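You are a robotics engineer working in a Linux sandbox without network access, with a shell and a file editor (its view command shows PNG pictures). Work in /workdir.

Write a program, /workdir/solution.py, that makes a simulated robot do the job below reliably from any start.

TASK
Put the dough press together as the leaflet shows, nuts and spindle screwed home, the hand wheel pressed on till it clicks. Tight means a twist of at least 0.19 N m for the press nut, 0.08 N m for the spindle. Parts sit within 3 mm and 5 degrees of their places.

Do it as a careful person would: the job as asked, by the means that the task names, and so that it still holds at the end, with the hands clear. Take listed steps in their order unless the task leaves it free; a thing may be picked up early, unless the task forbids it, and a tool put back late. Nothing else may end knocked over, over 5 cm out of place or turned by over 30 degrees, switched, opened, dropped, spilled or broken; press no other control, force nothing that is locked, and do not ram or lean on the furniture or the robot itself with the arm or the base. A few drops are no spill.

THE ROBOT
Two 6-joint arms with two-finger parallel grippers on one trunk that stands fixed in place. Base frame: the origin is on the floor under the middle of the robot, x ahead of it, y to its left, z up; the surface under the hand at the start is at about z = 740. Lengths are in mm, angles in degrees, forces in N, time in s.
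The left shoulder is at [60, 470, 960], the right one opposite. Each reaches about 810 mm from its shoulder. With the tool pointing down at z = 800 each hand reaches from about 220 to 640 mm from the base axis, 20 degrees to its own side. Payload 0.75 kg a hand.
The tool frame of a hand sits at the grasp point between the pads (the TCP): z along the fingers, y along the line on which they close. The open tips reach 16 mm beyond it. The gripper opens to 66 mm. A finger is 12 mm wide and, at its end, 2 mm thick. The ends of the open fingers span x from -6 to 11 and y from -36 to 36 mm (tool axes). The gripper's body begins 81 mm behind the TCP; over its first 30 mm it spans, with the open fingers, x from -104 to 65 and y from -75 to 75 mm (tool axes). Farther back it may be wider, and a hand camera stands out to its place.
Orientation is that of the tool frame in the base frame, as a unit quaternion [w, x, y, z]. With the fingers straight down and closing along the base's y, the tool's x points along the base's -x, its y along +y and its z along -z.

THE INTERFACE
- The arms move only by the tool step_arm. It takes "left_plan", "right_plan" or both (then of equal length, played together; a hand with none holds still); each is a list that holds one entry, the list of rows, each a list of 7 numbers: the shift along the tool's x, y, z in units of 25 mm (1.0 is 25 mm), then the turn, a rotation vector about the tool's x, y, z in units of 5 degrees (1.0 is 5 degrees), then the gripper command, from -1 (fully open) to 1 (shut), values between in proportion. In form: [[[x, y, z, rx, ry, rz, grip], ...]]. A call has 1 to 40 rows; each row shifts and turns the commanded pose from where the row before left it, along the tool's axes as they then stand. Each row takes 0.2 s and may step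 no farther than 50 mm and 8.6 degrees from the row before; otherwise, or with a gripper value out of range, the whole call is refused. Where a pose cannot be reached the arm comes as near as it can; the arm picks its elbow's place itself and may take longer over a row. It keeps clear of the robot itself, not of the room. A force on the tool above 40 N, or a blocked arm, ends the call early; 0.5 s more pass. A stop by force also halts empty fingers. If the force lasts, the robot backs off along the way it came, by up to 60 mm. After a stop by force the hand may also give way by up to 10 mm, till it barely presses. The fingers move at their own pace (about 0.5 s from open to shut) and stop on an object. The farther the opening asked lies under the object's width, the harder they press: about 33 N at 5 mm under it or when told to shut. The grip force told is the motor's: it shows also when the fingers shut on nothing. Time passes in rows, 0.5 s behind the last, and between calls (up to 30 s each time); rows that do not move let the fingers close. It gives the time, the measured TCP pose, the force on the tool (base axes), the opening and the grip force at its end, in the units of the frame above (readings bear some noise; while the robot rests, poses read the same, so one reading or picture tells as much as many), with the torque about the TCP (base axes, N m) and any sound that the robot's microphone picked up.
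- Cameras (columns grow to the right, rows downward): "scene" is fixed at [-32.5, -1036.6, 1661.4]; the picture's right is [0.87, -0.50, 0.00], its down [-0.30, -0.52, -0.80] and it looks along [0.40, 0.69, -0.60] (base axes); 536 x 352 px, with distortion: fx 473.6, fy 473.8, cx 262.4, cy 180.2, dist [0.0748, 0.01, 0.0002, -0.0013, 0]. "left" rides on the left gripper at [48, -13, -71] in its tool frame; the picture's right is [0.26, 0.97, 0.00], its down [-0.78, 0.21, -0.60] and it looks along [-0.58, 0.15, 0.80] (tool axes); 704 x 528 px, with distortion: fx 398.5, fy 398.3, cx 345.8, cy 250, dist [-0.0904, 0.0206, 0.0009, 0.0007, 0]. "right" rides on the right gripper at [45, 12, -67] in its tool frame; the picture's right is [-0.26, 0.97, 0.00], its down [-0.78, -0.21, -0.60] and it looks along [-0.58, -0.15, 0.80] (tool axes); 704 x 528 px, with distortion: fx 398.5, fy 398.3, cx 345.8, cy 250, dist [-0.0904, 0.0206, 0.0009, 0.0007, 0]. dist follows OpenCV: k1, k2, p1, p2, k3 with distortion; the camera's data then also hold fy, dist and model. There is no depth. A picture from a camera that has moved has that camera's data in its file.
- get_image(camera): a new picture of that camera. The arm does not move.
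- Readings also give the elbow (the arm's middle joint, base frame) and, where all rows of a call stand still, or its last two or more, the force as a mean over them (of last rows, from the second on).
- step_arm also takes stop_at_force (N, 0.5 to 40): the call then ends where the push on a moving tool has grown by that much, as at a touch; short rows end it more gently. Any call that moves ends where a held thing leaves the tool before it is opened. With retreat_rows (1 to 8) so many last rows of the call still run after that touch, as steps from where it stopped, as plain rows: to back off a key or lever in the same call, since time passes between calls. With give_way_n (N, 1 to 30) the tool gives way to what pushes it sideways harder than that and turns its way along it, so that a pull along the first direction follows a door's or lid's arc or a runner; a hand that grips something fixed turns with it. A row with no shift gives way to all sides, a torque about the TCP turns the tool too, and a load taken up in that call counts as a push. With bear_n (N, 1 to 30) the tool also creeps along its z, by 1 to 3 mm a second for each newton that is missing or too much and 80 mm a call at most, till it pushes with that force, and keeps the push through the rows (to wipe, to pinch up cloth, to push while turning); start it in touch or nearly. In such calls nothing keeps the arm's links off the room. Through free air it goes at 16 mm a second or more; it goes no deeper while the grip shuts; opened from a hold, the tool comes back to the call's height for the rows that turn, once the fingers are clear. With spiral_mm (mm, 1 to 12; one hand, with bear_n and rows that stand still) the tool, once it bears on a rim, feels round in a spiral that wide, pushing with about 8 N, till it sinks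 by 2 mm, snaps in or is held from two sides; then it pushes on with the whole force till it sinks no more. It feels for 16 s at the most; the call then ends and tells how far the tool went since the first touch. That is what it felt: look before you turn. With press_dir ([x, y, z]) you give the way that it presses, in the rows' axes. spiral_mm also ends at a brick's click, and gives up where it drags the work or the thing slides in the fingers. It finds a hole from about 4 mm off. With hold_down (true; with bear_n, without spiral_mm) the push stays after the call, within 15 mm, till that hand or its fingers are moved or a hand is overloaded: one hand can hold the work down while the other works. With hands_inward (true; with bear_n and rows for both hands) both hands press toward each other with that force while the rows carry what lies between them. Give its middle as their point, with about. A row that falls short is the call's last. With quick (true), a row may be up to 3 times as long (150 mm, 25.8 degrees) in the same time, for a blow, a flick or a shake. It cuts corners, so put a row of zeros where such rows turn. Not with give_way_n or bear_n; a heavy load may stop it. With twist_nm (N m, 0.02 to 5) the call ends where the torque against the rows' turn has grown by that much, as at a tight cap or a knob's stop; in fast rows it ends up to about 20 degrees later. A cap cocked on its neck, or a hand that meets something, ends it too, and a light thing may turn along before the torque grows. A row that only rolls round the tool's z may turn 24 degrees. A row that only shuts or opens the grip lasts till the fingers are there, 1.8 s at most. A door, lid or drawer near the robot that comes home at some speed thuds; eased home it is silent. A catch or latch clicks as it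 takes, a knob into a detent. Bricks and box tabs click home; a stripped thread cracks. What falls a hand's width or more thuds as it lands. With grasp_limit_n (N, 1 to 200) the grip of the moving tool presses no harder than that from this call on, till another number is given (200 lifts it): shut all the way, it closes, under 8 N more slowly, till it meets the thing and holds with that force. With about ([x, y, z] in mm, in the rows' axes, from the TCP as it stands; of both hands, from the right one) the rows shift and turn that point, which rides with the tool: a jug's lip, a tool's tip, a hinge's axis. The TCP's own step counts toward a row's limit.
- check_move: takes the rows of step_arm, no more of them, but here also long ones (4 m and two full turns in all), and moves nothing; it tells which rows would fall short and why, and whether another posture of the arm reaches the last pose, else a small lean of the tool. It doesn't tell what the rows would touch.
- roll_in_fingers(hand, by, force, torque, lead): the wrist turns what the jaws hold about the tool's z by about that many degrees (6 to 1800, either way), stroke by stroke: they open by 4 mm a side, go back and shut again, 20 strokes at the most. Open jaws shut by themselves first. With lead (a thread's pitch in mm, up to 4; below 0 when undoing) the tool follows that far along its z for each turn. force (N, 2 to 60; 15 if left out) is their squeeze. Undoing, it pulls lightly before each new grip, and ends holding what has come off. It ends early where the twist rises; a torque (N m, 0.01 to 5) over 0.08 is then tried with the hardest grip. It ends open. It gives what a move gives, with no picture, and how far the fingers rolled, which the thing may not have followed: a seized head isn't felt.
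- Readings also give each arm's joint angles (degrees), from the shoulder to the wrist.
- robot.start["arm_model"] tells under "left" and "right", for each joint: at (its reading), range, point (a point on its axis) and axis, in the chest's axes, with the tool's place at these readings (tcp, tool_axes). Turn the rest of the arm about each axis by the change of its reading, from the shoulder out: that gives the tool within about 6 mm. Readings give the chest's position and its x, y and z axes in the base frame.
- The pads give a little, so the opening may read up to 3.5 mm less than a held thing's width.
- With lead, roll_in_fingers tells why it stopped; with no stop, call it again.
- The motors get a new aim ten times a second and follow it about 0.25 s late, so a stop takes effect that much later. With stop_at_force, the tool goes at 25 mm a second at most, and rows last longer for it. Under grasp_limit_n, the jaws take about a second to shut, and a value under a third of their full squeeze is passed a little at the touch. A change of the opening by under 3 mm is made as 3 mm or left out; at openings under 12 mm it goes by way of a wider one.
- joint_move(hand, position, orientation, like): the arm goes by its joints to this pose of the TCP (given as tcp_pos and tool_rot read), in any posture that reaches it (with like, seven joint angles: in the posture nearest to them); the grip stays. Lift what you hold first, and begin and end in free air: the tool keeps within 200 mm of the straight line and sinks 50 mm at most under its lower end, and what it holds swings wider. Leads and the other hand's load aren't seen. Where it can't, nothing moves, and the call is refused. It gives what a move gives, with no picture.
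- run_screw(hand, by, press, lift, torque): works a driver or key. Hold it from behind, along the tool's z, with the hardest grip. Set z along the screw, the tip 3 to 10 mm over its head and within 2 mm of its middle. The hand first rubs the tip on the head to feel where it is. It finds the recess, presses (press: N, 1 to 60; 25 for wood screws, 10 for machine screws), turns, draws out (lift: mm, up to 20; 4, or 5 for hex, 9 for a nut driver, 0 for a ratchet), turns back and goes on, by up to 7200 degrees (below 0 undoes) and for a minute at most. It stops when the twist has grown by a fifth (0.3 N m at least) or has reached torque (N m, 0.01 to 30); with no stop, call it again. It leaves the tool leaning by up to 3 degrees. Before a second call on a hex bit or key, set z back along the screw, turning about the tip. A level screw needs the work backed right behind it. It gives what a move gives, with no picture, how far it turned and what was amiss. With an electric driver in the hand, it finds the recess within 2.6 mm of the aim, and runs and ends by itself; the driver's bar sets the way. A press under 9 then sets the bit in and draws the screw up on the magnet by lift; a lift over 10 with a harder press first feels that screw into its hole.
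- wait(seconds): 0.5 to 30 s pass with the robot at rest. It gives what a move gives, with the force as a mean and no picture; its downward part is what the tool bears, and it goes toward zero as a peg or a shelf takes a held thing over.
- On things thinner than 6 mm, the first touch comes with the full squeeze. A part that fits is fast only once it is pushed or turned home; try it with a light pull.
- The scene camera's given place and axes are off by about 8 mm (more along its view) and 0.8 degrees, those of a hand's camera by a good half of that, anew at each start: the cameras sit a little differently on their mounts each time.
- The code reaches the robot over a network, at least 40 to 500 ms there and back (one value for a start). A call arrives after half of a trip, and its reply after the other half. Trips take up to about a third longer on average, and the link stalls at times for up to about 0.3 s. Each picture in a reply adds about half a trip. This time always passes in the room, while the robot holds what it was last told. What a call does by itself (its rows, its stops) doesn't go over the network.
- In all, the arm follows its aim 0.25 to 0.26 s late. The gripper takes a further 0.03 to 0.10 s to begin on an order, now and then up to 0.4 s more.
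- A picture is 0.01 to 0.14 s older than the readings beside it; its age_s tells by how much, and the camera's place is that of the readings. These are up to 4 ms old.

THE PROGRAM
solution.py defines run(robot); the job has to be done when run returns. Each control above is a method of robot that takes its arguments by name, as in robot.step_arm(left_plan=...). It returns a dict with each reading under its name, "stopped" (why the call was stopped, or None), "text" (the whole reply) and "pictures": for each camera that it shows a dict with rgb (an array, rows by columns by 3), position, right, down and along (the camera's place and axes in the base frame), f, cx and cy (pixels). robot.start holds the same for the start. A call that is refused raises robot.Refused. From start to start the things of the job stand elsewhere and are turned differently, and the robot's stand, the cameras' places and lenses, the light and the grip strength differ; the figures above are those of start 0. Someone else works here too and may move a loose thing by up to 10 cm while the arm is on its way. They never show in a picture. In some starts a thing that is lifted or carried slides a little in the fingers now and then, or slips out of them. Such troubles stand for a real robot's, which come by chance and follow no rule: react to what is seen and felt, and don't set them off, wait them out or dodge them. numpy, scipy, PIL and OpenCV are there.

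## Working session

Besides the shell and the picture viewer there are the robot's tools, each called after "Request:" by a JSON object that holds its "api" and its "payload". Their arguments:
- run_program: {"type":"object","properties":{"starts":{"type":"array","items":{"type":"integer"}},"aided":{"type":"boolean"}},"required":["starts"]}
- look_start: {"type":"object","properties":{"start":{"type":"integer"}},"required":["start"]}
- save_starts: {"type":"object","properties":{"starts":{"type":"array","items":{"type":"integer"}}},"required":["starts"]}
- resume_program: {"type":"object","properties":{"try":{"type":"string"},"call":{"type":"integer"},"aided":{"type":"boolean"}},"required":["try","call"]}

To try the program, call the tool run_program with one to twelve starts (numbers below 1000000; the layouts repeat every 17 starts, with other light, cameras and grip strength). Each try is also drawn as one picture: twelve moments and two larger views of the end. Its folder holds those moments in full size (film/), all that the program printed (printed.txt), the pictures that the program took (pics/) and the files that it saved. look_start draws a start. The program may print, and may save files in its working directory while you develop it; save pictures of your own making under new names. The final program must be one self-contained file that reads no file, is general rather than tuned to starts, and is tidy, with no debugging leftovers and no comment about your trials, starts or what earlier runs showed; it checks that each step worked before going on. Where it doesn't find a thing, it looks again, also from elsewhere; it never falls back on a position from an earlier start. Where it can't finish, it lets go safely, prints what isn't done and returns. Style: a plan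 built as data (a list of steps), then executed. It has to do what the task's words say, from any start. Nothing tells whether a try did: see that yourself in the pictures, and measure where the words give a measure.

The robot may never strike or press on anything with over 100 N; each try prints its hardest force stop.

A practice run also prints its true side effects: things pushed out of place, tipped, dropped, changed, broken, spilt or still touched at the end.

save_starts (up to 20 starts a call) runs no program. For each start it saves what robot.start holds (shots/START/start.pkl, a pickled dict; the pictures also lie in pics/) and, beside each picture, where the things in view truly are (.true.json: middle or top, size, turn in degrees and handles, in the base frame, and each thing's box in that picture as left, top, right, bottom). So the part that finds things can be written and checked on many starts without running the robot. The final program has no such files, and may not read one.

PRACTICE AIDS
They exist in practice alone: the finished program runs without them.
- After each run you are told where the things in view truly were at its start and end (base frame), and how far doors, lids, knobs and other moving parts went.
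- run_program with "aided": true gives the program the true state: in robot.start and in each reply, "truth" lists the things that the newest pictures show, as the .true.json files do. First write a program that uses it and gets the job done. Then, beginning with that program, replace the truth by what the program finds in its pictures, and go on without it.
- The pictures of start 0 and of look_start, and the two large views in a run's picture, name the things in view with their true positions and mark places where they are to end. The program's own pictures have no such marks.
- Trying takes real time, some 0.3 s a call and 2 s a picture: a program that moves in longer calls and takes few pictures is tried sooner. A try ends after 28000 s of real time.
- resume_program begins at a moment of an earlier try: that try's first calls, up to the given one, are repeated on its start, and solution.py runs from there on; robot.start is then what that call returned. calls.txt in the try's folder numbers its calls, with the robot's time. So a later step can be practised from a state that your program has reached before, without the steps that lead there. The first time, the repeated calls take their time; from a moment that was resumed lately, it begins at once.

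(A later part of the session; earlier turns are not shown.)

```bash
cd /workdir; ls -la src dev runs | head -100; wc -l src/*
```

```text
dev:
total 37132
drwxr-xr-x 2 agent agent     4096 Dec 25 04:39 .
drwxr-xr-x 8 agent agent     4096 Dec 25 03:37 ..
-rw-r--r-- 1 agent agent     2223 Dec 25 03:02 base.py
-rw-r--r-- 1 agent agent    37973 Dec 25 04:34 benches.pkl
-rw-r--r-- 1 agent agent     1123 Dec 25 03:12 bot2.py
-rw-r--r-- 1 agent agent     1375 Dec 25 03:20 c1.py
-rw-r--r-- 1 agent agent     1860 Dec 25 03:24 c2.py
-rw-r--r-- 1 agent agent     1572 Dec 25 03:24 c3.py
-rw-r--r-- 1 agent agent     2590 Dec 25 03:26 c4.py
-rw-r--r-- 1 agent agent   104120 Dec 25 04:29 cal.pkl
-rw-r--r-- 1 agent agent     1841 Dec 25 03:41 carve.py
-rw-r--r-- 1 agent agent     1171 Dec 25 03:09 crop.py
-rw-r--r-- 1 agent agent     4103 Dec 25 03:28 d3.py
-rw-r--r-- 1 agent agent   109276 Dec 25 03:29 d_barrel.jpg
-rw-r--r-- 1 agent agent    50420 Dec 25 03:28 d_die.jpg
-rw-r--r-- 1 agent agent   101608 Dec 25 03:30 d_nut.jpg
-rw-r--r-- 1 agent agent    64802 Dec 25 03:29 d_piston.jpg
-rw-r--r-- 1 agent agent   128365 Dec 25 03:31 d_spindle.jpg
-rw-r--r-- 1 agent agent   118167 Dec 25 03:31 d_wheel.jpg
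-rw-r--r-- 1 agent agent   123456 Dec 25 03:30 d_yoke.jpg
-rw-r--r-- 1 agent agent     1420 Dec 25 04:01 data.py
-rw-r--r-- 1 agent agent     1395 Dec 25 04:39 dbg.py
-rw-r--r-- 1 agent agent     2315 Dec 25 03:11 dims.py
-rw-r--r-- 1 agent agent     1324 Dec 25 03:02 e2.py
-rw-r--r-- 1 agent agent     1128 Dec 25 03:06 e3.py
-rw-r--r-- 1 agent agent      919 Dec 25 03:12 e4.py
-rw-r--r-- 1 agent agent     2419 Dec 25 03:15 e5.py
-rw-r--r-- 1 agent agent     2737 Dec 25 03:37 e6.py
-rw-r--r-- 1 agent agent     2098 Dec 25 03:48 e7.py
-rw-r--r-- 1 agent agent     1713 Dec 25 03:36 f1.py
-rw-r--r-- 1 agent agent 33471962 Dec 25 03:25 fing.pkl
-rw-r--r-- 1 agent agent      442 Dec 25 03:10 g1.pkl
-rw-r--r-- 1 agent agent     1339 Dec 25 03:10 g1.py
-rw-r--r-- 1 agent agent     1294 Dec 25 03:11 g2.pkl
-rw-r--r-- 1 agent agent      649 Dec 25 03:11 g2.py
-rw-r--r-- 1 agent agent      956 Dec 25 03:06 kin.py
-rw-r--r-- 1 agent agent      760 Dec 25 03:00 layouts.py
-rw-r--r-- 1 agent agent      388 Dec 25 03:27 leaf.py
-rw-r--r-- 1 agent agent    13595 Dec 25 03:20 lib0.py
-rw-r--r-- 1 agent agent   726926 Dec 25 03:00 m_left.jpg
-rw-r--r-- 1 agent agent   725777 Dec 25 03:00 m_right.jpg
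-rw-r--r-- 1 agent agent   834371 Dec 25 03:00 m_scene.jpg
-rw-r--r-- 1 agent agent      470 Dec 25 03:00 mont.py
-rw-r--r-- 1 agent agent     1338 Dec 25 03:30 o1.txt
-rw-r--r-- 1 agent agent   360784 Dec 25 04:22 obs.pkl
-rw-r--r-- 1 agent agent      615 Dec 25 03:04 sheet.py
-rw-r--r-- 1 agent agent      644 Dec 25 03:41 t1.py
-rw-r--r-- 1 agent agent     1584 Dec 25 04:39 t10.py
-rw-r--r-- 1 agent agent     1248 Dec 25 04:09 t2.py
-rw-r--r-- 1 agent agent      507 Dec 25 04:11 t3.py
-rw-r--r-- 1 agent agent     1491 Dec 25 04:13 t4.py
-rw-r--r-- 1 agent agent     1942 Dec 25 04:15 t5.py
-rw-r--r-- 1 agent agent     1457 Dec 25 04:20 t6.py
-rw-r--r-- 1 agent agent     1886 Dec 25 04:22 t7.py
-rw-r--r-- 1 agent agent     1794 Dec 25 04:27 t8.py
-rw-r--r-- 1 agent agent     1354 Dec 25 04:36 t9.py
-rw-r--r-- 1 agent agent   433750 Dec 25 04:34 v.jpg
-rw-r--r-- 1 agent agent   399595 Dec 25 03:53 v2.jpg
-rw-r--r-- 1 agent agent    10416 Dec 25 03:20 vis.py

runs:
total 128
drwxr-xr-x 32 agent agent 4096 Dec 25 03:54 .
drwxr-xr-x  8 agent agent 4096 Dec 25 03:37 ..
drwxr-xr-x  3 agent agent 4096 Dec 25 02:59 002_start1
drwxr-xr-x  4 agent agent 4096 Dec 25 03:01 003_start7
drwxr-xr-x  4 agent agent 4096 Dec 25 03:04 004_start7
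drwxr-xr-x  4 agent agent 4096 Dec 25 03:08 005_start3
drwxr-xr-x  4 agent agent 4096 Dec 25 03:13 006_start12
drwxr-xr-x  4 agent agent 4096 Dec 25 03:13 006_start3
drwxr-xr-x  4 agent agent 4096 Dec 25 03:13 006_start7
drwxr-xr-x  4 agent agent 4096 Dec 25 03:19 007_start10
drwxr-xr-x  4 agent agent 4096 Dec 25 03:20 007_start13
drwxr-xr-x  4 agent agent 4096 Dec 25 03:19 007_start14
drwxr-xr-x  4 agent agent 4096 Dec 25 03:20 007_start7
drwxr-xr-x  4 agent agent 4096 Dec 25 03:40 008_start13
drwxr-xr-x  4 agent agent 4096 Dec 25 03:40 008_start7
drwxr-xr-x  4 agent agent 4096 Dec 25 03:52 009_start17
drwxr-xr-x  4 agent agent 4096 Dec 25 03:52 009_start18
drwxr-xr-x  4 agent agent 4096 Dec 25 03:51 009_start19
drwxr-xr-x  4 agent agent 4096 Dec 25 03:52 009_start20
drwxr-xr-x  4 agent agent 4096 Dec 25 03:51 009_start21
drwxr-xr-x  4 agent agent 4096 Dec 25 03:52 009_start22
drwxr-xr-x  4 agent agent 4096 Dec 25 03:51 009_start23
drwxr-xr-x  4 agent agent 4096 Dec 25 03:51 009_start24
drwxr-xr-x  4 agent agent 4096 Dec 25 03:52 009_start25
drwxr-xr-x  4 agent agent 4096 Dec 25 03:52 009_start26
drwxr-xr-x  4 agent agent 4096 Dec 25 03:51 009_start27
drwxr-xr-x  4 agent agent 4096 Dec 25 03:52 009_start28
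drwxr-xr-x  4 agent agent 4096 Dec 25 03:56 010_start29
drwxr-xr-x  4 agent agent 4096 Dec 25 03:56 010_start30
drwxr-xr-x  4 agent agent 4096 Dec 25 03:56 010_start31
drwxr-xr-x  4 agent agent 4096 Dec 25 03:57 010_start32
drwxr-xr-x  4 agent agent 4096 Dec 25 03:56 010_start33

src:
total 100
drwxr-xr-x 2 agent agent  4096 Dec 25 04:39 .
  151 src/10_math.py
  226 src/20_shapes.py
  194 src/30_view.py
  160 src/40_arm.py
  110 src/50_gauge.py
   79 src/55_things.py
  179 src/60_bench.py
   46 src/65_grips.py
   58 src/70_setup.py
  134 src/75_carry.py
  128 src/80_stand.py
 1465 total
```

```bash
cd /workdir; cat src/10_math* src/20_shapes*
```

```text
"""Puts the dough press together as its leaflet shows.

Lengths are in mm and angles in degrees; poses are 4 x 4 matrices.  Things are found by fitting their
edges in the hand cameras' pictures, and the same fits teach the program how far each arm's readings are off.
"""
from collections import namedtuple
from functools import cached_property

import cv2
import numpy as np

cv2.setNumThreads(1)
norm = np.linalg.norm


# ---------------------------------------------------------------- poses

def turn(axis, angle):
    """Rotation about the x (0), y (1) or z (2) axis; angle may be an array."""
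    c, s = np.cos(np.radians(angle)), np.sin(np.radians(angle))
    i, j = (axis + 1) % 3, (axis + 2) % 3
    R = np.zeros(np.shape(angle) + (3, 3))
    R[..., axis, axis], R[..., i, i], R[..., j, j], R[..., i, j], R[..., j, i] = 1, c, c, -s, s
    return R


def Rx(angle):
    return turn(0, angle)


def Ry(angle):
    return turn(1, angle)


def Rz(angle):
    return turn(2, angle)


def frame(R=np.eye(3), p=(0, 0, 0)):
    T = np.zeros(max(np.shape(R)[:-2], np.shape(p)[:-1], key=len) + (4, 4))
    T[..., :3, :3], T[..., :3, 3], T[..., 3, 3] = R, p, 1
    return T


def shift(x=0, y=0, z=0):
    return frame(p=(x, y, z))


def inv(T):
    R = np.swapaxes(T[..., :3, :3], -1, -2)
    return frame(R, -(R @ T[..., :3, 3:])[..., 0])


def apply(T, P):
    if T.ndim == 2:
        return np.asarray(P, float) @ T[:3, :3].T + T[:3, 3]
    return np.asarray(P, float) @ np.swapaxes(T[..., :3, :3], -1, -2) + T[..., None, :3, 3]


def nudge(x):
    """The pose made of the shift x[:3] and the rotation vector x[3:], for one x or many."""
    x = np.asarray(x, float)
    if x.ndim == 1:
        return frame(cv2.Rodrigues(np.radians(x[3:]))[0], x[:3])
    K, half = np.cross(np.eye(3), np.radians(x[:, None, 3:])), norm(x[:, 3:], axis=1)[:, None, None] / 360
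    return frame(np.eye(3) + np.sinc(2 * half) * K + np.sinc(half) ** 2 / 2 * K @ K, x[:, :3])


def rotvec(R):
    v = np.array([R[2, 1] - R[1, 2], R[0, 2] - R[2, 0], R[1, 0] - R[0, 1]]) / 2
    angle = np.arctan2(norm(v), (np.trace(R) - 1) / 2)
    if angle > 3:
        return np.degrees(cv2.Rodrigues(np.ascontiguousarray(R))[0][:, 0])
    return np.degrees(v / np.sinc(angle / np.pi))


def between(A, B):
    """The nudge that leads from pose A to pose B, in A's axes."""
    D = inv(A) @ B
    return np.r_[D[:3, 3], rotvec(D[:3, :3])]


def heading(v):
    v = np.asarray(v, float)
    return np.degrees(np.arctan2(v[..., 1], v[..., 0]))


def wrap(angle, period=360):
    return (angle + period / 2) % period - period / 2


def lean(T):
    return np.degrees(np.arccos(np.clip(T[..., 2, 2], -1, 1)))


def from_quaternion(q):
    v = np.asarray(q[1:], float)
    return cv2.Rodrigues(2 * np.arctan2(norm(v), q[0]) * v / max(norm(v), 1e-12))[0]


def to_quaternion(R):
    v = np.radians(rotvec(R))
    return [float(np.cos(norm(v) / 2))] + (v / 2 * np.sinc(norm(v) / 2 / np.pi)).tolist()


# ---------------------------------------------------------------- the arms' geometry

TABLE, TRAY_FLOOR = 740.0, 744.0
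SIDE = {'left': 1, 'right': -1}
SHOULDER = {hand: np.array([60, 470 * side, 960.0]) for hand, side in SIDE.items()}
UPPER_ARM, FOREARM, HAND = np.array([59.55, 0, 300]), 300.0, 199.7
JOINT_MIN = np.array([-170, -98, 27, -120, 14, -171])
JOINT_MAX = np.array([170, 66, 168, 120, 122, 171])
DOWN = np.diag([-1.0, 1, -1])


def forward(hand, q, elbow=False):
    """The tool's pose at the joint angles q (one set or many)."""
    q, s = np.asarray(q, float), -SIDE[hand]
    waist = Rz(s * q[..., 0])
    middle = SHOULDER[hand] + waist @ Ry(q[..., 1]) @ UPPER_ARM
    fore = waist @ Ry(q[..., 1] + q[..., 2])
    R = fore @ Rz(s * q[..., 3]) @ Ry(q[..., 4]) @ Rz(s * q[..., 5])
    T = frame(R, middle + fore[..., 2] * FOREARM + R[..., 2] * HAND)
    return (T, middle) if elbow else T


def inverse(hand, T):
    """The joint angles for one tool pose or many; beyond reach they are those of the stretched arm."""
    s, upper = -SIDE[hand], norm(UPPER_ARM)
    bend = np.degrees(np.arctan2(UPPER_ARM[0], UPPER_ARM[2]))
    w = T[..., :3, 3] - T[..., :3, 2] * HAND - SHOULDER[hand]
    d = np.maximum(norm(w, axis=-1), 10)
    at_shoulder = np.degrees(np.arccos(np.clip((upper ** 2 + d * d - FOREARM ** 2) / (2 * upper * d), -1, 1)))
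    at_elbow = np.degrees(np.arccos(np.clip((d * d - upper ** 2 - FOREARM ** 2) / (2 * upper * FOREARM), -1, 1)))
    q1 = np.degrees(np.arctan2(np.hypot(w[..., 0], w[..., 1]), w[..., 2])) - at_shoulder - bend
    q2 = at_elbow + bend
    M = np.swapaxes(Rz(heading(w)) @ Ry(q1 + q2), -1, -2) @ T[..., :3, :3]
    roll = heading(np.stack([-M[..., 2, 0], M[..., 2, 1]], -1))
    return np.stack([s * heading(w), q1, q2, s * heading(M[..., :2, 2]), lean(M), s * roll], -1)


def slack(q):
    """How many degrees the joints have left to their nearest limit."""
    return np.minimum(q - JOINT_MIN, JOINT_MAX - q).min(-1)


def pointing(hand, p, pitch=0, roll=0):
    """A tool pose at p that leans outward from the hand's shoulder by pitch."""
    p = np.asarray(p, float)
    return frame(Rz(heading(p - SHOULDER[hand])) @ Ry(-np.asarray(pitch, float)) @ DOWN @ Rz(roll), p)


# ---------------------------------------------------------------- shapes

class Tube:
    """An upright tube.  edges tells which of its lines show: T and B its outer top and bottom,
    t and b the inner ones, S its sides."""

    def __init__(self, r, z0, z1, edges, hole=0, at=(0, 0), count=48):
        self.r, self.z0, self.z1, self.edges, self.hole, self.count = r, z0, z1, edges, hole, count
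        self.at = np.array(at, float)

    def lines(self):
        a = (np.arange(self.count) + 0.5) * 2 * np.pi / self.count
        out, along = np.c_[np.cos(a), np.sin(a), 0 * a], np.c_[-np.sin(a), np.cos(a), 0 * a]
        for key, r, z in (('T', self.r, self.z1), ('B', self.r, self.z0), ('t', self.hole, self.z1),
                          ('b', self.hole, self.z0)):
            if key in self.edges:
                yield out * r + [*self.at, z], along * r * 2 * np.pi / self.count

    def sides(self, eye):
        if 'S' in self.edges:
            d, n = eye[:2] - self.at, int(np.clip((self.z1 - self.z0) / 2.5, 3, 24))
            step = np.tile([0, 0, (self.z1 - self.z0) / n], (n, 1))
            for side in (-1, 1):
                a = np.arctan2(d[1], d[0]) + side * np.arccos(self.r / max(np.hypot(*d), self.r))
                foot = [self.at[0] + self.r * np.cos(a), self.at[1] + self.r * np.sin(a), self.z0]
                yield foot + step * (np.arange(n) + 0.5)[:, None], step

    def crossed(self, P, D, grow):
        """What share of the stretches from P to P + D lies in the solid."""
        za, zb = (self.z0 - grow - P[:, 2]) / D[:, 2], (self.z1 + grow - P[:, 2]) / D[:, 2]
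        lo, hi = np.maximum(np.minimum(za, zb), 0), np.minimum(np.maximum(za, zb), 1)
        o = P[:, :2] - self.at
        a, b, c = (D[:, :2] ** 2).sum(1), (o * D[:, :2]).sum(1), (o * o).sum(1)

        def within(r):
            root = np.sqrt(np.maximum(b * b - a * (c - r * r), 0))
            return np.maximum(np.minimum(hi, (root - b) / a) - np.maximum(lo, (-root - b) / a), 0)
        return within(self.r + grow) - (within(self.hole - grow) if self.hole else 0)

    def distance(self, P):
        r = np.hypot(P[..., 0] - self.at[0], P[..., 1] - self.at[1])
        across = np.maximum(r - self.r, self.hole - r) if self.hole else r - self.r
        return combine(across, np.maximum(self.z0 - P[..., 2], P[..., 2] - self.z1))


class Star(Tube):
    """A tube with eight lobes that reach from r out to tips."""

    def __init__(self, r, tips, z0, z1):
        super().__init__(r, z0, z1, '', count=64)
        self.tips = tips

    def lines(self):
        a = np.arange(self.count + 1) * 2 * np.pi / self.count
        r = self.tips - (self.tips - self.r) * np.sin(np.clip((abs(wrap(a, np.pi / 4)) * 8 / np.pi - 0.2) / 0.8, 0, 1) * np.pi / 2)
        for z in (self.z0, self.z1):
            P = np.c_[r * np.cos(a), r * np.sin(a), 0 * a + z]
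            yield (P[1:] + P[:-1]) / 2, P[1:] - P[:-1]

    def distance(self, P):
        return combine(np.hypot(P[..., 0], P[..., 1]) - self.tips, np.maximum(self.z0 - P[..., 2], P[..., 2] - self.z1))


class Box:
    """An upright box.  edges: T and B its top and bottom lines along the axes in along, S its upright ones."""

    def __init__(self, lo, hi, edges='', along=(0, 1), step=5, trim=1):
        self.lo, self.hi = np.minimum(lo, hi).astype(float), np.maximum(lo, hi).astype(float)
        self.edges, self.along, self.step, self.trim = edges, along, step, trim

    def lines(self):
        for axis in (*self.along, 2):
            u, v = [k for k in range(3) if k != axis]
            length = self.hi[axis] - self.lo[axis] - 2 * self.trim
            n = max(3, int(length / self.step))
            step = np.tile(np.eye(3)[axis] * length / n, (n, 1))
            for a in (self.lo, self.hi):
                for b, key in ((self.lo, 'B'), (self.hi, 'T')):
                    if (key if axis < 2 else 'S') in self.edges:
                        first = np.zeros(3)
                        first[[axis, u, v]] = self.lo[axis] + self.trim, a[u], b[v]
                        yield first + step * (np.arange(n) + 0.5)[:, None], step

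    def sides(self, eye):
        return ()

    def crossed(self, P, D, grow):
        a, b = (self.lo - grow - P) / D, (self.hi + grow - P) / D
        return np.maximum(np.minimum(np.maximum(a, b).min(1), 1) - np.maximum(np.minimum(a, b).max(1), 0), 0)

    def distance(self, P):
        d = np.maximum(self.lo - P, P - self.hi)
        return combine(combine(d[..., 0], d[..., 1]), d[..., 2])


class Wire:
    """Straight lines that hide nothing."""

    def __init__(self, ends, count=14):
        self.ends, self.count = np.array(ends, float), count

    def lines(self):
        for a, b in self.ends:
            yield a + np.linspace(0.08, 0.92, self.count)[:, None] * (b - a), np.tile((b - a) / self.count, (self.count, 1))

    def sides(self, eye):
        return ()

    def crossed(self, P, D, grow):
        return np.zeros(len(P))


def combine(a, b):
    """The signed distance to what two slabs share, from the signed distances to each."""
    return np.hypot(np.maximum(a, 0), np.maximum(b, 0)) + np.minimum(np.maximum(a, b), 0)


class Shape:
    """Solids in one frame whose origin is the middle of the thing's foot."""

    def __init__(self, radius, height, *solids, finish=None, period=0, rests=(0,)):
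        """period: the turn after which it looks the same (0 if round); rests: the tilts at which it can lie."""
        self.radius, self.height, self.solids = radius, height, solids
        self.finish, self.period, self.rests = finish, period, rests
        self.lines = [line for solid in solids for line in solid.lines()]
        self.rim = np.vstack([line[0] for line in self.lines])

    @cached_property
    def cloud(self):
        P = np.random.default_rng(0).uniform(-1, 1, (30000, 3)) * (np.ptp(self.rim, axis=0) / 2 + 6) + (0, 0, self.height / 2)
        return P, self.distance(P)

    @cached_property
    def core(self):
        return self.cloud[0][self.cloud[1] < -0.7][:70]

    @cached_property
    def shell(self):
        return self.cloud[0][abs(self.cloud[1] - 3) < 0.8][:300]

    def resting(self, tilt, yaw, spots, floor):
        """Its pose when it lies on the floor with its middle over each of the spots."""
        T = frame(Rz(yaw) @ Ry(tilt)) @ shift(z=-self.height / 2)
        spots = np.asarray(spots, float)
        return frame(p=np.concatenate([spots, 0 * spots[..., :1] + floor - apply(T, self.rim)[:, 2].min()], -1)) @ T

    def outline(self, eye):
        """Points on the edges that may show from the eye, and the stretch of edge that each stands for."""
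        lines = self.lines + [line for solid in self.solids for line in solid.sides(eye)]
        return np.vstack([line[0] for line in lines]), np.vstack([line[1] for line in lines])

    def hides(self, P, eye, grow):
        D = eye - P
        D[abs(D) < 1e-6] = 1e-6
        return sum(solid.crossed(P, D, grow) for solid in self.solids) > 1e-5

    def distance(self, P):
        return np.min([solid.distance(P) for solid in self.solids], 0)


PLATE, POST_X, POST_Y, POST_TOP, STUD_TOP, RING_Y = 11.8, 50.1, 30.5, 142.3, 166.0, -41.8
LEDGE, DIE_BODY, DIE_TOP, YOKE_BAR, YOKE_TOP = 54.8, 11.0, 16.0, 11.5, 19.7
COLLAR_FOOT, COLLAR_TOP, SPINDLE_TOP = 26.3, 40.0, 54.0


def stand_shape():
    solids = [Box((-75, -80, 0), (75, 80, PLATE), 'TB', step=6, trim=9),
              Tube(31.1, PLATE, 17.6, 'TtBb', 26.6, (0, RING_Y)),
              Tube(33.2, LEDGE, 58.8, 'Ttb', 26.55, (0, POST_Y)), Tube(33.2, 48.9, LEDGE, 'Btb', 19.8, (0, POST_Y))]
    for s in (-1, 1):
        solids += [Tube(7, PLATE, POST_TOP, 'TSB', at=(s * POST_X, POST_Y), count=16),
                   Tube(2.9, POST_TOP, STUD_TOP, 'TS', at=(s * POST_X, POST_Y), count=8),
                   Box((s * 32, POST_Y - 7.4, 48.9), (s * POST_X, POST_Y + 7.4, LEDGE), 'TB', (0,), 3, 2.7)]
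    return Shape(110, STUD_TOP, *solids)


RIMS = [Box((-140, s * 121, 4), (140, s * 125, 14), 'T', (0,), 8, 14) for s in (-1, 1)]
RIMS += [Box((s * 136, -125, 4), (s * 140, 125, 14), 'T', (1,), 8, 14) for s in (-1, 1)]
TRAY = Shape(188, 14, Box((-140, -125, 0), (140, 125, 4), 'B', step=8, trim=14), *RIMS, finish='blue', period=180)
TRAY_RIM = Shape(188, 14, *RIMS)


def die_shape(finish):
    return Shape(26, DIE_TOP, Tube(26, 0, DIE_BODY, 'TBS'), Tube(21.6, DIE_BODY, 14.5, 'TB'), Tube(20, 14.5, DIE_TOP, 'T'),
                 finish=finish, rests=(0, 180))


STAND, NOODLE_DIE, RIBBON_DIE = stand_shape(), die_shape('gold'), die_shape('black')
BARREL = Shape(25.5, 58, Tube(25.5, 0, 58, 'TBStb', 21.7), rests=(0, 90))
PISTON = Shape(21.5, 64, Tube(21.5, 0, 10, 'TBS'), Tube(8, 10, 62.7, 'S'), Tube(7, 62.7, 64, 'T', count=24),
               finish='white', rests=(0, 104))
YOKE = Shape(64, YOKE_TOP, Box((-63, -13, 0), (63, 13, YOKE_BAR), 'TBS', step=3), Tube(12, YOKE_BAR, YOKE_TOP, 'TBt', 6.4, count=32),
             *[Tube(3.5, YOKE_BAR - 0.1, YOKE_BAR, 'T', at=(s * POST_X, 0), count=12) for s in (-1, 1)], finish='red', period=180)
NUT = Shape(13, 14.5, Tube(12.7, 0, 14.5, 'TBStb', 3.25, count=32), finish='gold', rests=(0, 90))
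SPINDLE = Shape(11, SPINDLE_TOP, Tube(11, COLLAR_FOOT, COLLAR_TOP, 'TBS', count=32), Tube(5.8, 0, COLLAR_FOOT, 'BS', count=16),
                Tube(5.2, COLLAR_TOP, 52, 'S'), Tube(4.3, 52, SPINDLE_TOP, 'T', count=16), finish='steel', rests=(80, 0))
WHEEL = Shape(26, 16, Star(22.2, 26.2, 0, 13), Tube(15, 13, 13.1, 'T', count=32), Tube(12, 13, 16, 'T', count=32),
              finish='black', period=45, rests=(0, 180))
SOCKET = Shape(13, 20, Tube(12, 0, 20, 'TBSt', 6.6, count=32))

# A finger's sections, in the tool's frame: z, x from and to, y from and to (beyond the opening).
FINGER = np.array([(15.5, -1.1, 8.6, 0, 2), (0, -6.5, 11.6, 0, 8.5), (-20, -13.5, 15.8, 2, 17), (-40, -21, 22, 4, 24),
                   (-55, -26, 26, 5, 26), (-70, -20, 20, 5, 26)])
FULL_OPENING = 66.0


def finger_outline(opening):
    """The fingers' edges that the hand's camera sees against the room."""
    edges = [((8.61, 0, 14.4), (-1.11, 0, 14.4)), ((8.61, 1.92, 14.4), (14.57, 14.7, -15)), ((-1.11, 0, 14.4), (-16.68, 4.27, -30))]
    return Shape(50, 15, Wire([[(x, side * (opening / 2 + y), z) for x, y, z in edge] for edge in edges for side in (-1, 1)]))


def hand_balls(hand, opening):
    """Balls (x, y, z, radius) in the tool's frame that stand for the fingers, the gripper and the wrist."""
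    balls = []
    for z in (15, 11, 5, -3, -14, -28, -44, -60):
        x0, x1, y0, y1 = (np.interp(-z, -FINGER[:, 0], FINGER[:, k]) for k in range(1, 5))
        r = (y1 - y0) / 2
        for x in np.linspace(x0 + 0.6 * r, x1 - 0.6 * r, 3):
            balls += [(x, side * (opening / 2 + y0 + r), z, r) for side in (-1, 1)]
    balls += [(-2, y, -88, 21) for y in np.linspace(-60, 60, 7)]
    camera = -13 * SIDE[hand]
    return np.array(balls + [(52, camera, -80, 17), (32, camera / 2, -87, 11), (-16, 0, -100, 28), (-58, 0, -125, 25),
                             (-91, 0, -117, 30), (0, 0, -125, 36), (0, 0, -160, 40), (0, 0, -200, 40)])
```

```bash
cd /workdir; cat src/30_view* src/40_arm*
```

```text
# ---------------------------------------------------------------- pictures

Edges = namedtuple('Edges', 'points pixels normals weights')
Match = namedtuple('Match', 'pose quality seen information')


def sample(image, pixels):
    where = pixels.reshape(len(pixels), -1, 2).astype(np.float32)
    found = cv2.remap(image, where, None, cv2.INTER_LINEAR, borderMode=cv2.BORDER_REPLICATE)
    return found.reshape(*pixels.shape[:-1], -1)


def ramp(x, zero, one):
    return np.clip((x - zero) / (one - zero), 0, 1)


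class View:
    """One picture with its lens.  Poses that go in and out of its methods are in the camera's frame."""

    def __init__(self, picture):
        self.rgb = np.ascontiguousarray(picture['rgb'])
        self.lens = [float(k) for k in (picture['f'], picture.get('fy', picture['f']), picture['cx'], picture['cy'],
                                        *picture.get('dist', np.zeros(5)))]
        u, _, v = np.linalg.svd(np.c_[picture['right'], picture['down'], picture['along']])
        self.told = frame(u @ v, picture['position'])
        self.tone = cv2.GaussianBlur(np.log(self.rgb.astype(np.float32) + 20), (0, 0), 0.7)
        self.white = max(np.percentile(self.rgb[::4, ::4, 1], 90), 60)
        self.free = np.zeros(self.rgb.shape[:2], bool)
        self.free[5:-5, 5:-5] = True

    def project(self, P):
        depth = np.maximum(P[..., 2], 1e-3)
        x, y = P[..., 0] / depth, P[..., 1] / depth
        fx, fy, cx, cy, k1, k2, p1, p2, k3 = self.lens
        r2 = np.minimum(x * x + y * y, 3)
        gain = 1 + r2 * (k1 + r2 * (k2 + r2 * k3)) + 2 * (p1 * y + p2 * x)
        return np.stack([(x * gain + p2 * r2) * fx + cx, (y * gain + p1 * r2) * fy + cy], -1)

    def cells(self, pixels):
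        """Row and column of each pixel, and whether the picture shows the room there."""
        rows, columns = (np.clip(pixels[..., 1 - k] + 0.5, 0, self.free.shape[k] - 1).astype(np.int32) for k in (0, 1))
        return rows, columns, self.free[rows, columns]

    def mask_fingers(self, tool, opening):
        mask = np.zeros(self.free.shape, np.uint8)
        for side in (-1, 1):
            corners = [(x, side * (opening / 2 + y), s[0]) for s in FINGER[:5] for x in s[1:3] for y in s[3:]]
            P = apply(tool, corners)
            P[:, 2] = np.maximum(P[:, 2], 8)
            cv2.fillConvexPoly(mask, cv2.convexHull(self.project(P).astype(np.int32)), 1)
        self.free &= cv2.dilate(mask, np.ones((5, 5))) == 0

    def edges(self, shape, T, others=(), masked=True):
        """Where the shape's edges would show at the pose T, with others (shape, pose) in the way."""
        eye = inv(T)[:3, 3]
        points, steps = shape.outline(eye)
        P = apply(T, points)
        pixels = self.project(P)
        ok = (P[:, 2] > 15) & (self.cells(pixels)[2] | (not masked))
        ok[ok] = ~shape.hides(points[ok], eye, -0.15)
        for other, pose in others:
            back = inv(pose)
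            ok[ok] = ~other.hides(apply(back, P[ok]), back[:3, 3], -0.15)
        along = self.project(apply(T, points[ok] + 0.1 * steps[ok])) - pixels[ok]
        length = np.maximum(norm(along, axis=1), 1e-9)
        return Edges(points[ok], pixels[ok], np.c_[along[:, 1], -along[:, 0]] / length[:, None], np.minimum(length * 2.5, 1))

    def crossings(self, pixels, normals, reach):
        """How far along each normal the likeliest edge lies, and how strong it is."""
        s = np.arange(-reach - 1.5, reach + 1.6, 0.5)
        line = pixels[:, None] + s[:, None] * normals[:, None]
        beside = np.c_[-normals[:, 1], normals[:, 0]][:, None]
        profile = sum(sample(self.tone, line + k * beside) for k in (-1.5, 0, 1.5)) / 3
        slope = np.sqrt(((profile[:, 2:] - profile[:, :-2]) ** 2).mean(2))
        before, here, after, s = slope[:, :-2], slope[:, 1:-1], slope[:, 2:], s[2:-2]
        score = ((here >= before) & (here > after) & (here > 0.012)) * here / (here + 0.06)
        score = score * np.exp(-0.5 * (s / (0.6 * reach + 0.3)) ** 2)
        best = np.arange(len(pixels)), score.argmax(1)
        fine = 0.25 * (before - after)[best] / np.minimum((before - 2 * here + after)[best], -1e-9)
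        return np.where(score[best] > 0, s[best[1]] + fine, 0), np.where(score[best] > 0, here[best], 0)

    def fit(self, shape, T, doubt, others=(), reaches=(8, 6, 4, 3, 2, 2), prior=None):
        """Moves the shape from T onto the picture's edges; doubt is the covariance of the prior pose."""
        prior, hold = T if prior is None else prior, np.linalg.inv(doubt)
        for reach in reaches:
            e = self.edges(shape, T, others)
            if len(e.points) < 8:
                return Match(T, 0, 0, np.zeros((6, 6)))
            offset, strength = self.crossings(e.pixels, e.normals, reach)
            aim = e.pixels + offset[:, None] * e.normals
            J = ((self.project(apply(T @ PROBES, e.points)) - e.pixels) * e.normals).sum(2).T / PROBE
            trust = e.weights * strength / (strength + 0.06) / (0.6 + 0.35 * reach) ** 2
            for width in (1, 0.7, 0.5, 0.5, None):
                miss = ((aim - self.project(apply(T, e.points))) * e.normals).sum(1)
                weighted = J.T * trust / (1 + (miss / (width or 0.5) / (0.45 * reach + 0.2)) ** 2)
                if width:
                    T = T @ nudge(np.linalg.solve(weighted @ J + hold, weighted @ miss - hold @ between(prior, T)))
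        met = np.minimum(strength / 0.04, 1) * np.exp(-0.5 * (miss / 0.8) ** 2)
        return Match(T, float(met @ e.weights / (e.weights.sum() + 4)), float(e.weights.sum()), weighted @ J)

    @cached_property
    def edge_map(self):
        """For eight directions, how far each pixel is from an edge that runs that way, and how dense such edges lie."""
        smooth = cv2.GaussianBlur(np.log(self.rgb + np.float32(0.6 * self.white)), (0, 0), 1.1)
        gx, gy = cv2.Sobel(smooth, cv2.CV_32F, 1, 0) / 8, cv2.Sobel(smooth, cv2.CV_32F, 0, 1) / 8
        xx, yy, xy = (cv2.transform(g, np.full((1, 3), 1 / 3)) for g in (gx * gx, gy * gy, gx * gy))
        angle, size = 0.5 * np.arctan2(2 * xy, xx - yy), np.sqrt(xx + yy) * 2e4
        least = max(140, 3 * np.median(size[::4, ::4]))
        thin = cv2.Canny((size * np.cos(angle)).astype(np.int16), (size * np.sin(angle)).astype(np.int16), least, 2 * least,
                         L2gradient=True)
        where, layers = np.nonzero((thin > 0) & self.free), np.zeros((8, *thin.shape), np.uint8)
        for k in range(8):
            layers[k][where] = abs(wrap(angle[where] - k * np.pi / 8, np.pi)) < 0.3
        return (np.stack([cv2.distanceTransform(1 - layer, cv2.DIST_L2, 3) for layer in layers]),
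                np.stack([cv2.boxFilter(layer, cv2.CV_32F, (41, 41)) for layer in layers]))

    def lookup(self, points, poses):
        """The cells of the points at each of the poses."""
        P = poses[:, :3].astype(np.float32) @ np.c_[points, np.ones(len(points))].T.astype(np.float32)
        return self.cells(self.project(np.moveaxis(P, 1, 2)))

    @cached_property
    def paints(self):
        """How much each pixel looks like each of the things' finishes."""
        r, g, b = cv2.split(np.log(cv2.GaussianBlur(self.rgb.astype(np.float32), (0, 0), 0.8) / np.float32(self.white) + 0.06))
        light, red, yellow, blue = (r + g + b) / 3, r - g, (r + g) / 2 - b, b - r
        grain = cv2.dilate(light, np.ones((5, 5))) - cv2.erode(light, np.ones((5, 5)))
        return {'gold': ramp(yellow, 0.45, 0.75) * ramp(red, 0.65, 0.45), 'red': ramp(red, 0.35, 0.6), 'blue': ramp(blue, 0.3, 0.55),
                'black': ramp(light, -0.6, -0.9) * ramp(abs(blue), 0.45, 0.25),
                'white': ramp(light, -0.8, -0.45) * ramp(abs(yellow), 0.45, 0.3),
                'steel': ramp(blue, 0.6, 0.3) * ramp(red, 0.3, 0.1) * np.maximum(ramp(light, -0.3, -0.55), ramp(grain, 0.15, 0.35))}

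    def painted(self, shape, T, poses, others=()):
        """At each of the poses, the share of the shape that has its finish, and the share of its surroundings."""
        eye, shares = inv(T)[:3, 3], []
        around = shape.shell[~shape.hides(shape.shell * 1.5 - eye / 2, eye, 1)]
        for points in (shape.core, around):
            for other, pose in others:
                points = points[~other.hides(apply(inv(pose) @ T, points), inv(pose)[:3, 3], 0)]
            rows, columns, free = self.lookup(points[:70], poses)
            shares.append((self.paints[shape.finish][rows, columns] * free).sum(1) / (free.sum(1) + 3))
        return shares

    def scan(self, shape, T, poses, width, others=(), most=70):
        """How well the shape meets the picture at each of the poses, which all look much like T."""
        e = self.edges(shape, T, others, masked=False)
        if len(e.points) < 12:
            return np.zeros(len(poses))
        sums = np.cumsum(e.weights)
        some = np.searchsorted(sums, np.linspace(0, sums[-1], most, endpoint=False))
        rows, columns, free = self.lookup(e.points[some], poses)
        cell = np.round(heading(e.normals[some]) / 22.5).astype(int) % 8 * self.free.size + rows * self.free.shape[1] + columns
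        far, dense = (layers.take(cell) for layers in self.edge_map)
        near = np.exp(-0.5 * np.minimum(far / width, 6) ** 2) - 0.8 * (1 - np.exp(-2.5 * width * dense))
        score = (near * free).sum(1) / (free.sum(1) + 0.15 * most)
        if shape.finish:
            inside, outside = self.painted(shape, T, poses, others)
            score += inside - 0.7 * outside
        return score

    def locate(self, shape, T, doubt, others=(), start=None):
        """Like fit, but first feels its way through all that the doubt leaves open."""
        dice, middle, cloud = np.random.default_rng(0), np.zeros(6) if start is None else between(T, start), doubt * 2
        points, hold = shape.lines[0][0][::4], np.linalg.inv(doubt)
        for _ in range(4 * (start is None)):
            draws = dice.multivariate_normal(middle, cloud, 900)
            poses = T @ nudge(draws)
            blur = np.sqrt(self.project(apply(poses[:60], points)).var(0).sum(1).mean())
            if blur < 3:
                break
            score = self.scan(shape, T @ nudge(middle), poses, float(np.clip(blur / 5, 1.5, 6)), others)
            best = draws[np.argsort(score - 0.004 * (draws @ hold * draws).sum(1))[-20:]]
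            middle, cloud = best[-6:].mean(0), 1.5 * np.cov(best.T) + 0.1 * cloud
        return self.fit(shape, T @ nudge(middle), doubt, others, prior=T)


PROBE = 0.01
PROBES = nudge(PROBE * np.eye(6))


def spread(*sigmas):
    return np.diag(np.square(np.concatenate([np.atleast_1d(s) for s in sigmas])).astype(float))


def carry(T):
    """Turns a small nudge of a frame into the same motion of the frame that lies at T in it."""
    R, (x, y, z) = T[:3, :3].T, np.radians(T[:3, 3])
    return np.block([[R, R @ np.array([[0, z, -y], [-z, 0, x], [y, -x, 0]])], [np.zeros((3, 3)), R]])


def grid(*axes):
    return np.stack(np.meshgrid(*axes, indexing='ij'), -1).reshape(-1, len(axes))


# ---------------------------------------------------------------- one arm

class Trouble(Exception):
    """A step did not work out."""


class Arm:
    """Moves one arm along joint paths.  The readings are off by self.error: six joint angles, then a nudge of the
    camera on its mount.  Friction leaves each joint behind its command, by self.lag[0] when it last turned
    backward and by self.lag[1] when it last turned forward; the commands make up for that."""

    def __init__(self, robot, hand):
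        self.robot, self.hand, self.error = robot, hand, np.zeros(12)
        self.opening, self.held, self.hold, self.grip, self.white = FULL_OPENING, None, None, None, None
        self.lag = np.array([[0.25, 1.0, 0.45, 0.1, 0.25, 0.2], [-0.2, -0.4, -0.45, -0.3, -0.25, -0.2]])
        self.take(robot.start)
        self.told_mount = inv(forward(hand, self.reading)) @ View(robot.start['pictures'][hand]).told
        self.way, self.command, self.lost = np.zeros(6), self.reading.copy(), True

    def take(self, reply):
        self.reply, self.gap = reply, reply[self.hand + '_finger_gap']
        told = frame(from_quaternion(reply[self.hand + '_tool_rot']), reply[self.hand + '_tcp_pos'])
        self.reading = inverse(self.hand, told)
        return reply

    @property
    def q(self):
        return self.reading + self.error[:6]

    @property
    def pose(self):
        return forward(self.hand, self.q)

    @property
    def mount(self):
        return self.told_mount @ nudge(self.error[6:])

    def camera(self, view, error=None):
        error = self.error if error is None else error
        return forward(self.hand, view.reading + error[:6]) @ self.told_mount @ nudge(error[6:])

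    def picture(self, masked=True):
        view = View(self.robot.get_image(camera=self.hand)['pictures'][self.hand])
        view.arm, view.reading = self, inverse(self.hand, view.told @ inv(self.told_mount))
        self.reading = view.reading
        if masked:
            view.mask_fingers(inv(self.mount), self.gap + 2 * (self.opening == 0))
        return view

    def check_hold(self):
        if self.held and self.gap < self.hold.width - 7:
            part, self.held = self.held, None
            part.last = self.pose[:3, 3]
            raise Trouble('the %s slipped out of the fingers' % part.name)

    def behind(self, way):
        return self.lag.mean(0) + way * (self.lag[1] - self.lag[0]) / 2

    @property
    def aim(self):
        """Where the joints would come to rest in free air."""
        return self.command + self.behind(self.way) + self.error[:6]

    def leverage(self, q):
        """How the tool's point moves with each of the first three joints."""
        return (forward(self.hand, q + 0.01 * np.eye(6)[:3])[:, :3, 3] - forward(self.hand, q)[:3, 3]).T / 0.01

    def send(self, commands, **options):
        """Plays one row for each set of joint angles.  False if the arm was stopped."""
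        poses = forward(self.hand, np.vstack([self.command, commands]))
        rows, grip = [], float(np.clip(1 - 2 * self.opening / FULL_OPENING, -1, 1))
        for a, b in zip(poses, poses[1:]):
            step = between(a, b)
            pieces = int(max(norm(step[:3]) / 48, norm(step[3:]) / 8.4)) + 1
            part = nudge(step / pieces)[:3, :3].T
            for k in range(pieces):
                ahead = np.linalg.matrix_power(part, k) @ step[:3]
                rows.append((np.r_[ahead / 25, step[3:] / 5] / pieces).tolist() + [grip])
        for first in range(0, len(rows), 40):
            reply = self.take(self.robot.step_arm(**{self.hand + '_plan': [rows[first:first + 40]]}, **options))
            log('    send', len(rows), reply['t'], 'lag', self.reading - commands[-1], extra(reply))  #dbg
            if reply['stopped'] or 'out of reach' in reply['text']:
                self.forget_command()
                self.check_hold()
                return False
        self.command = np.array(commands[-1])
        self.check_hold()
        return True

    def forget_command(self):
        self.command, self.way, self.lost = self.reading.copy(), np.zeros(6), True

    def regain(self):
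        """Gives the arm a command that is known: the pose where it stands."""
        aim = self.reading - self.behind(0)
        T = forward(self.hand, aim)
        try:
            self.take(self.robot.joint_move(hand=self.hand, position=T[:3, 3].tolist(), orientation=to_quaternion(T[:3, :3])))
            log('    regain', self.reading - aim, extra(self.reply))  #dbg
        except self.robot.Refused:
            log('    regain refused')  #dbg
            return
        self.command, self.way, self.lost = aim, np.zeros(6), False

    def follow(self, path, pace=1.0, free=True, **options):
        """Goes through the joint angles of path, easing in and out; pace 1 is about 200 mm a second."""
        path = np.vstack([self.aim, path])
        poses = forward(self.hand, path)
        turns = lean(inv(poses[:-1]) @ poses[1:]) / 7
        moves = norm(np.diff(poses[:, :3, 3], axis=0), axis=1) / 42
        clock = np.r_[0, np.cumsum(np.max([turns, moves, abs(np.diff(path, axis=0)).max(1) / 7.5], 0) / pace + 1e-9)]
        speed = np.ones(int(clock[-1]) + 2 + min(2, int(clock[-1])))
        speed[0], speed[-2:] = 0.5, (0.5, 0.2)
        commands, last = [], path[0]
        for t in np.cumsum(speed) / speed.sum() * clock[-1]:
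            q = np.array([np.interp(t, clock, column) for column in path.T])
            self.way, last = np.clip(self.way + (q - last) / 0.08, -1, 1), q
            commands.append(q - self.error[:6] - self.behind(self.way))
        if not self.send(commands, **options):
            return False
        if free and not self.lost:
            self.learn_lag()
        return True

    def learn_lag(self):
        miss = np.linalg.solve(self.leverage(self.q), self.pose[:3, 3] - forward(self.hand, self.aim)[:3, 3])
        if abs(miss).max() > 2.5:
            self.lost = True
            return
        share = np.clip(1 + np.outer((-1, 1), self.way[:3]), 0, 1)
        self.lag[:, :3] += 0.8 * share * miss
        short = np.maximum(0.2 - (self.lag[0, :3] - self.lag[1, :3]), 0)
        self.lag[:, :3] += (1 - share) * np.outer((1, -1), short)

    def line(self, T, start=None):
        """Joint angles along the straight way to the pose T."""
        start = forward(self.hand, self.aim) if start is None else start
        step = between(start, T)
        shares = np.linspace(0, 1, int(max(norm(step[:3]) / 10, norm(step[3:]) / 4)) + 2)[1:]
        return np.clip(inverse(self.hand, start @ np.stack([nudge(step * s) for s in shares])), JOINT_MIN - 3, JOINT_MAX + 3)

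    def glide(self, T, pace=0.3, **options):
        return self.follow(self.line(T), pace, **options)

    def settle(self, T, within=0.6, tries=4):
        """Edges the tool's point onto that of T."""
        for _ in range(tries):
            miss = T[:3, 3] - self.pose[:3, 3]
            log('   settle', miss)  #dbg
            if norm(miss * (1, 1, 0.6)) < within:
                break
            turns = np.linalg.solve(self.leverage(self.q), miss)
            turns[abs(turns) * norm(self.leverage(self.q), axis=0) < 0.4 * within] = 0
            self.follow([self.aim + np.r_[0.9 * turns, 0, 0, 0]], 0.1)

    def set_opening(self, opening, **options):
        self.opening = opening
        return self.send([self.command] * 3, **options)
```

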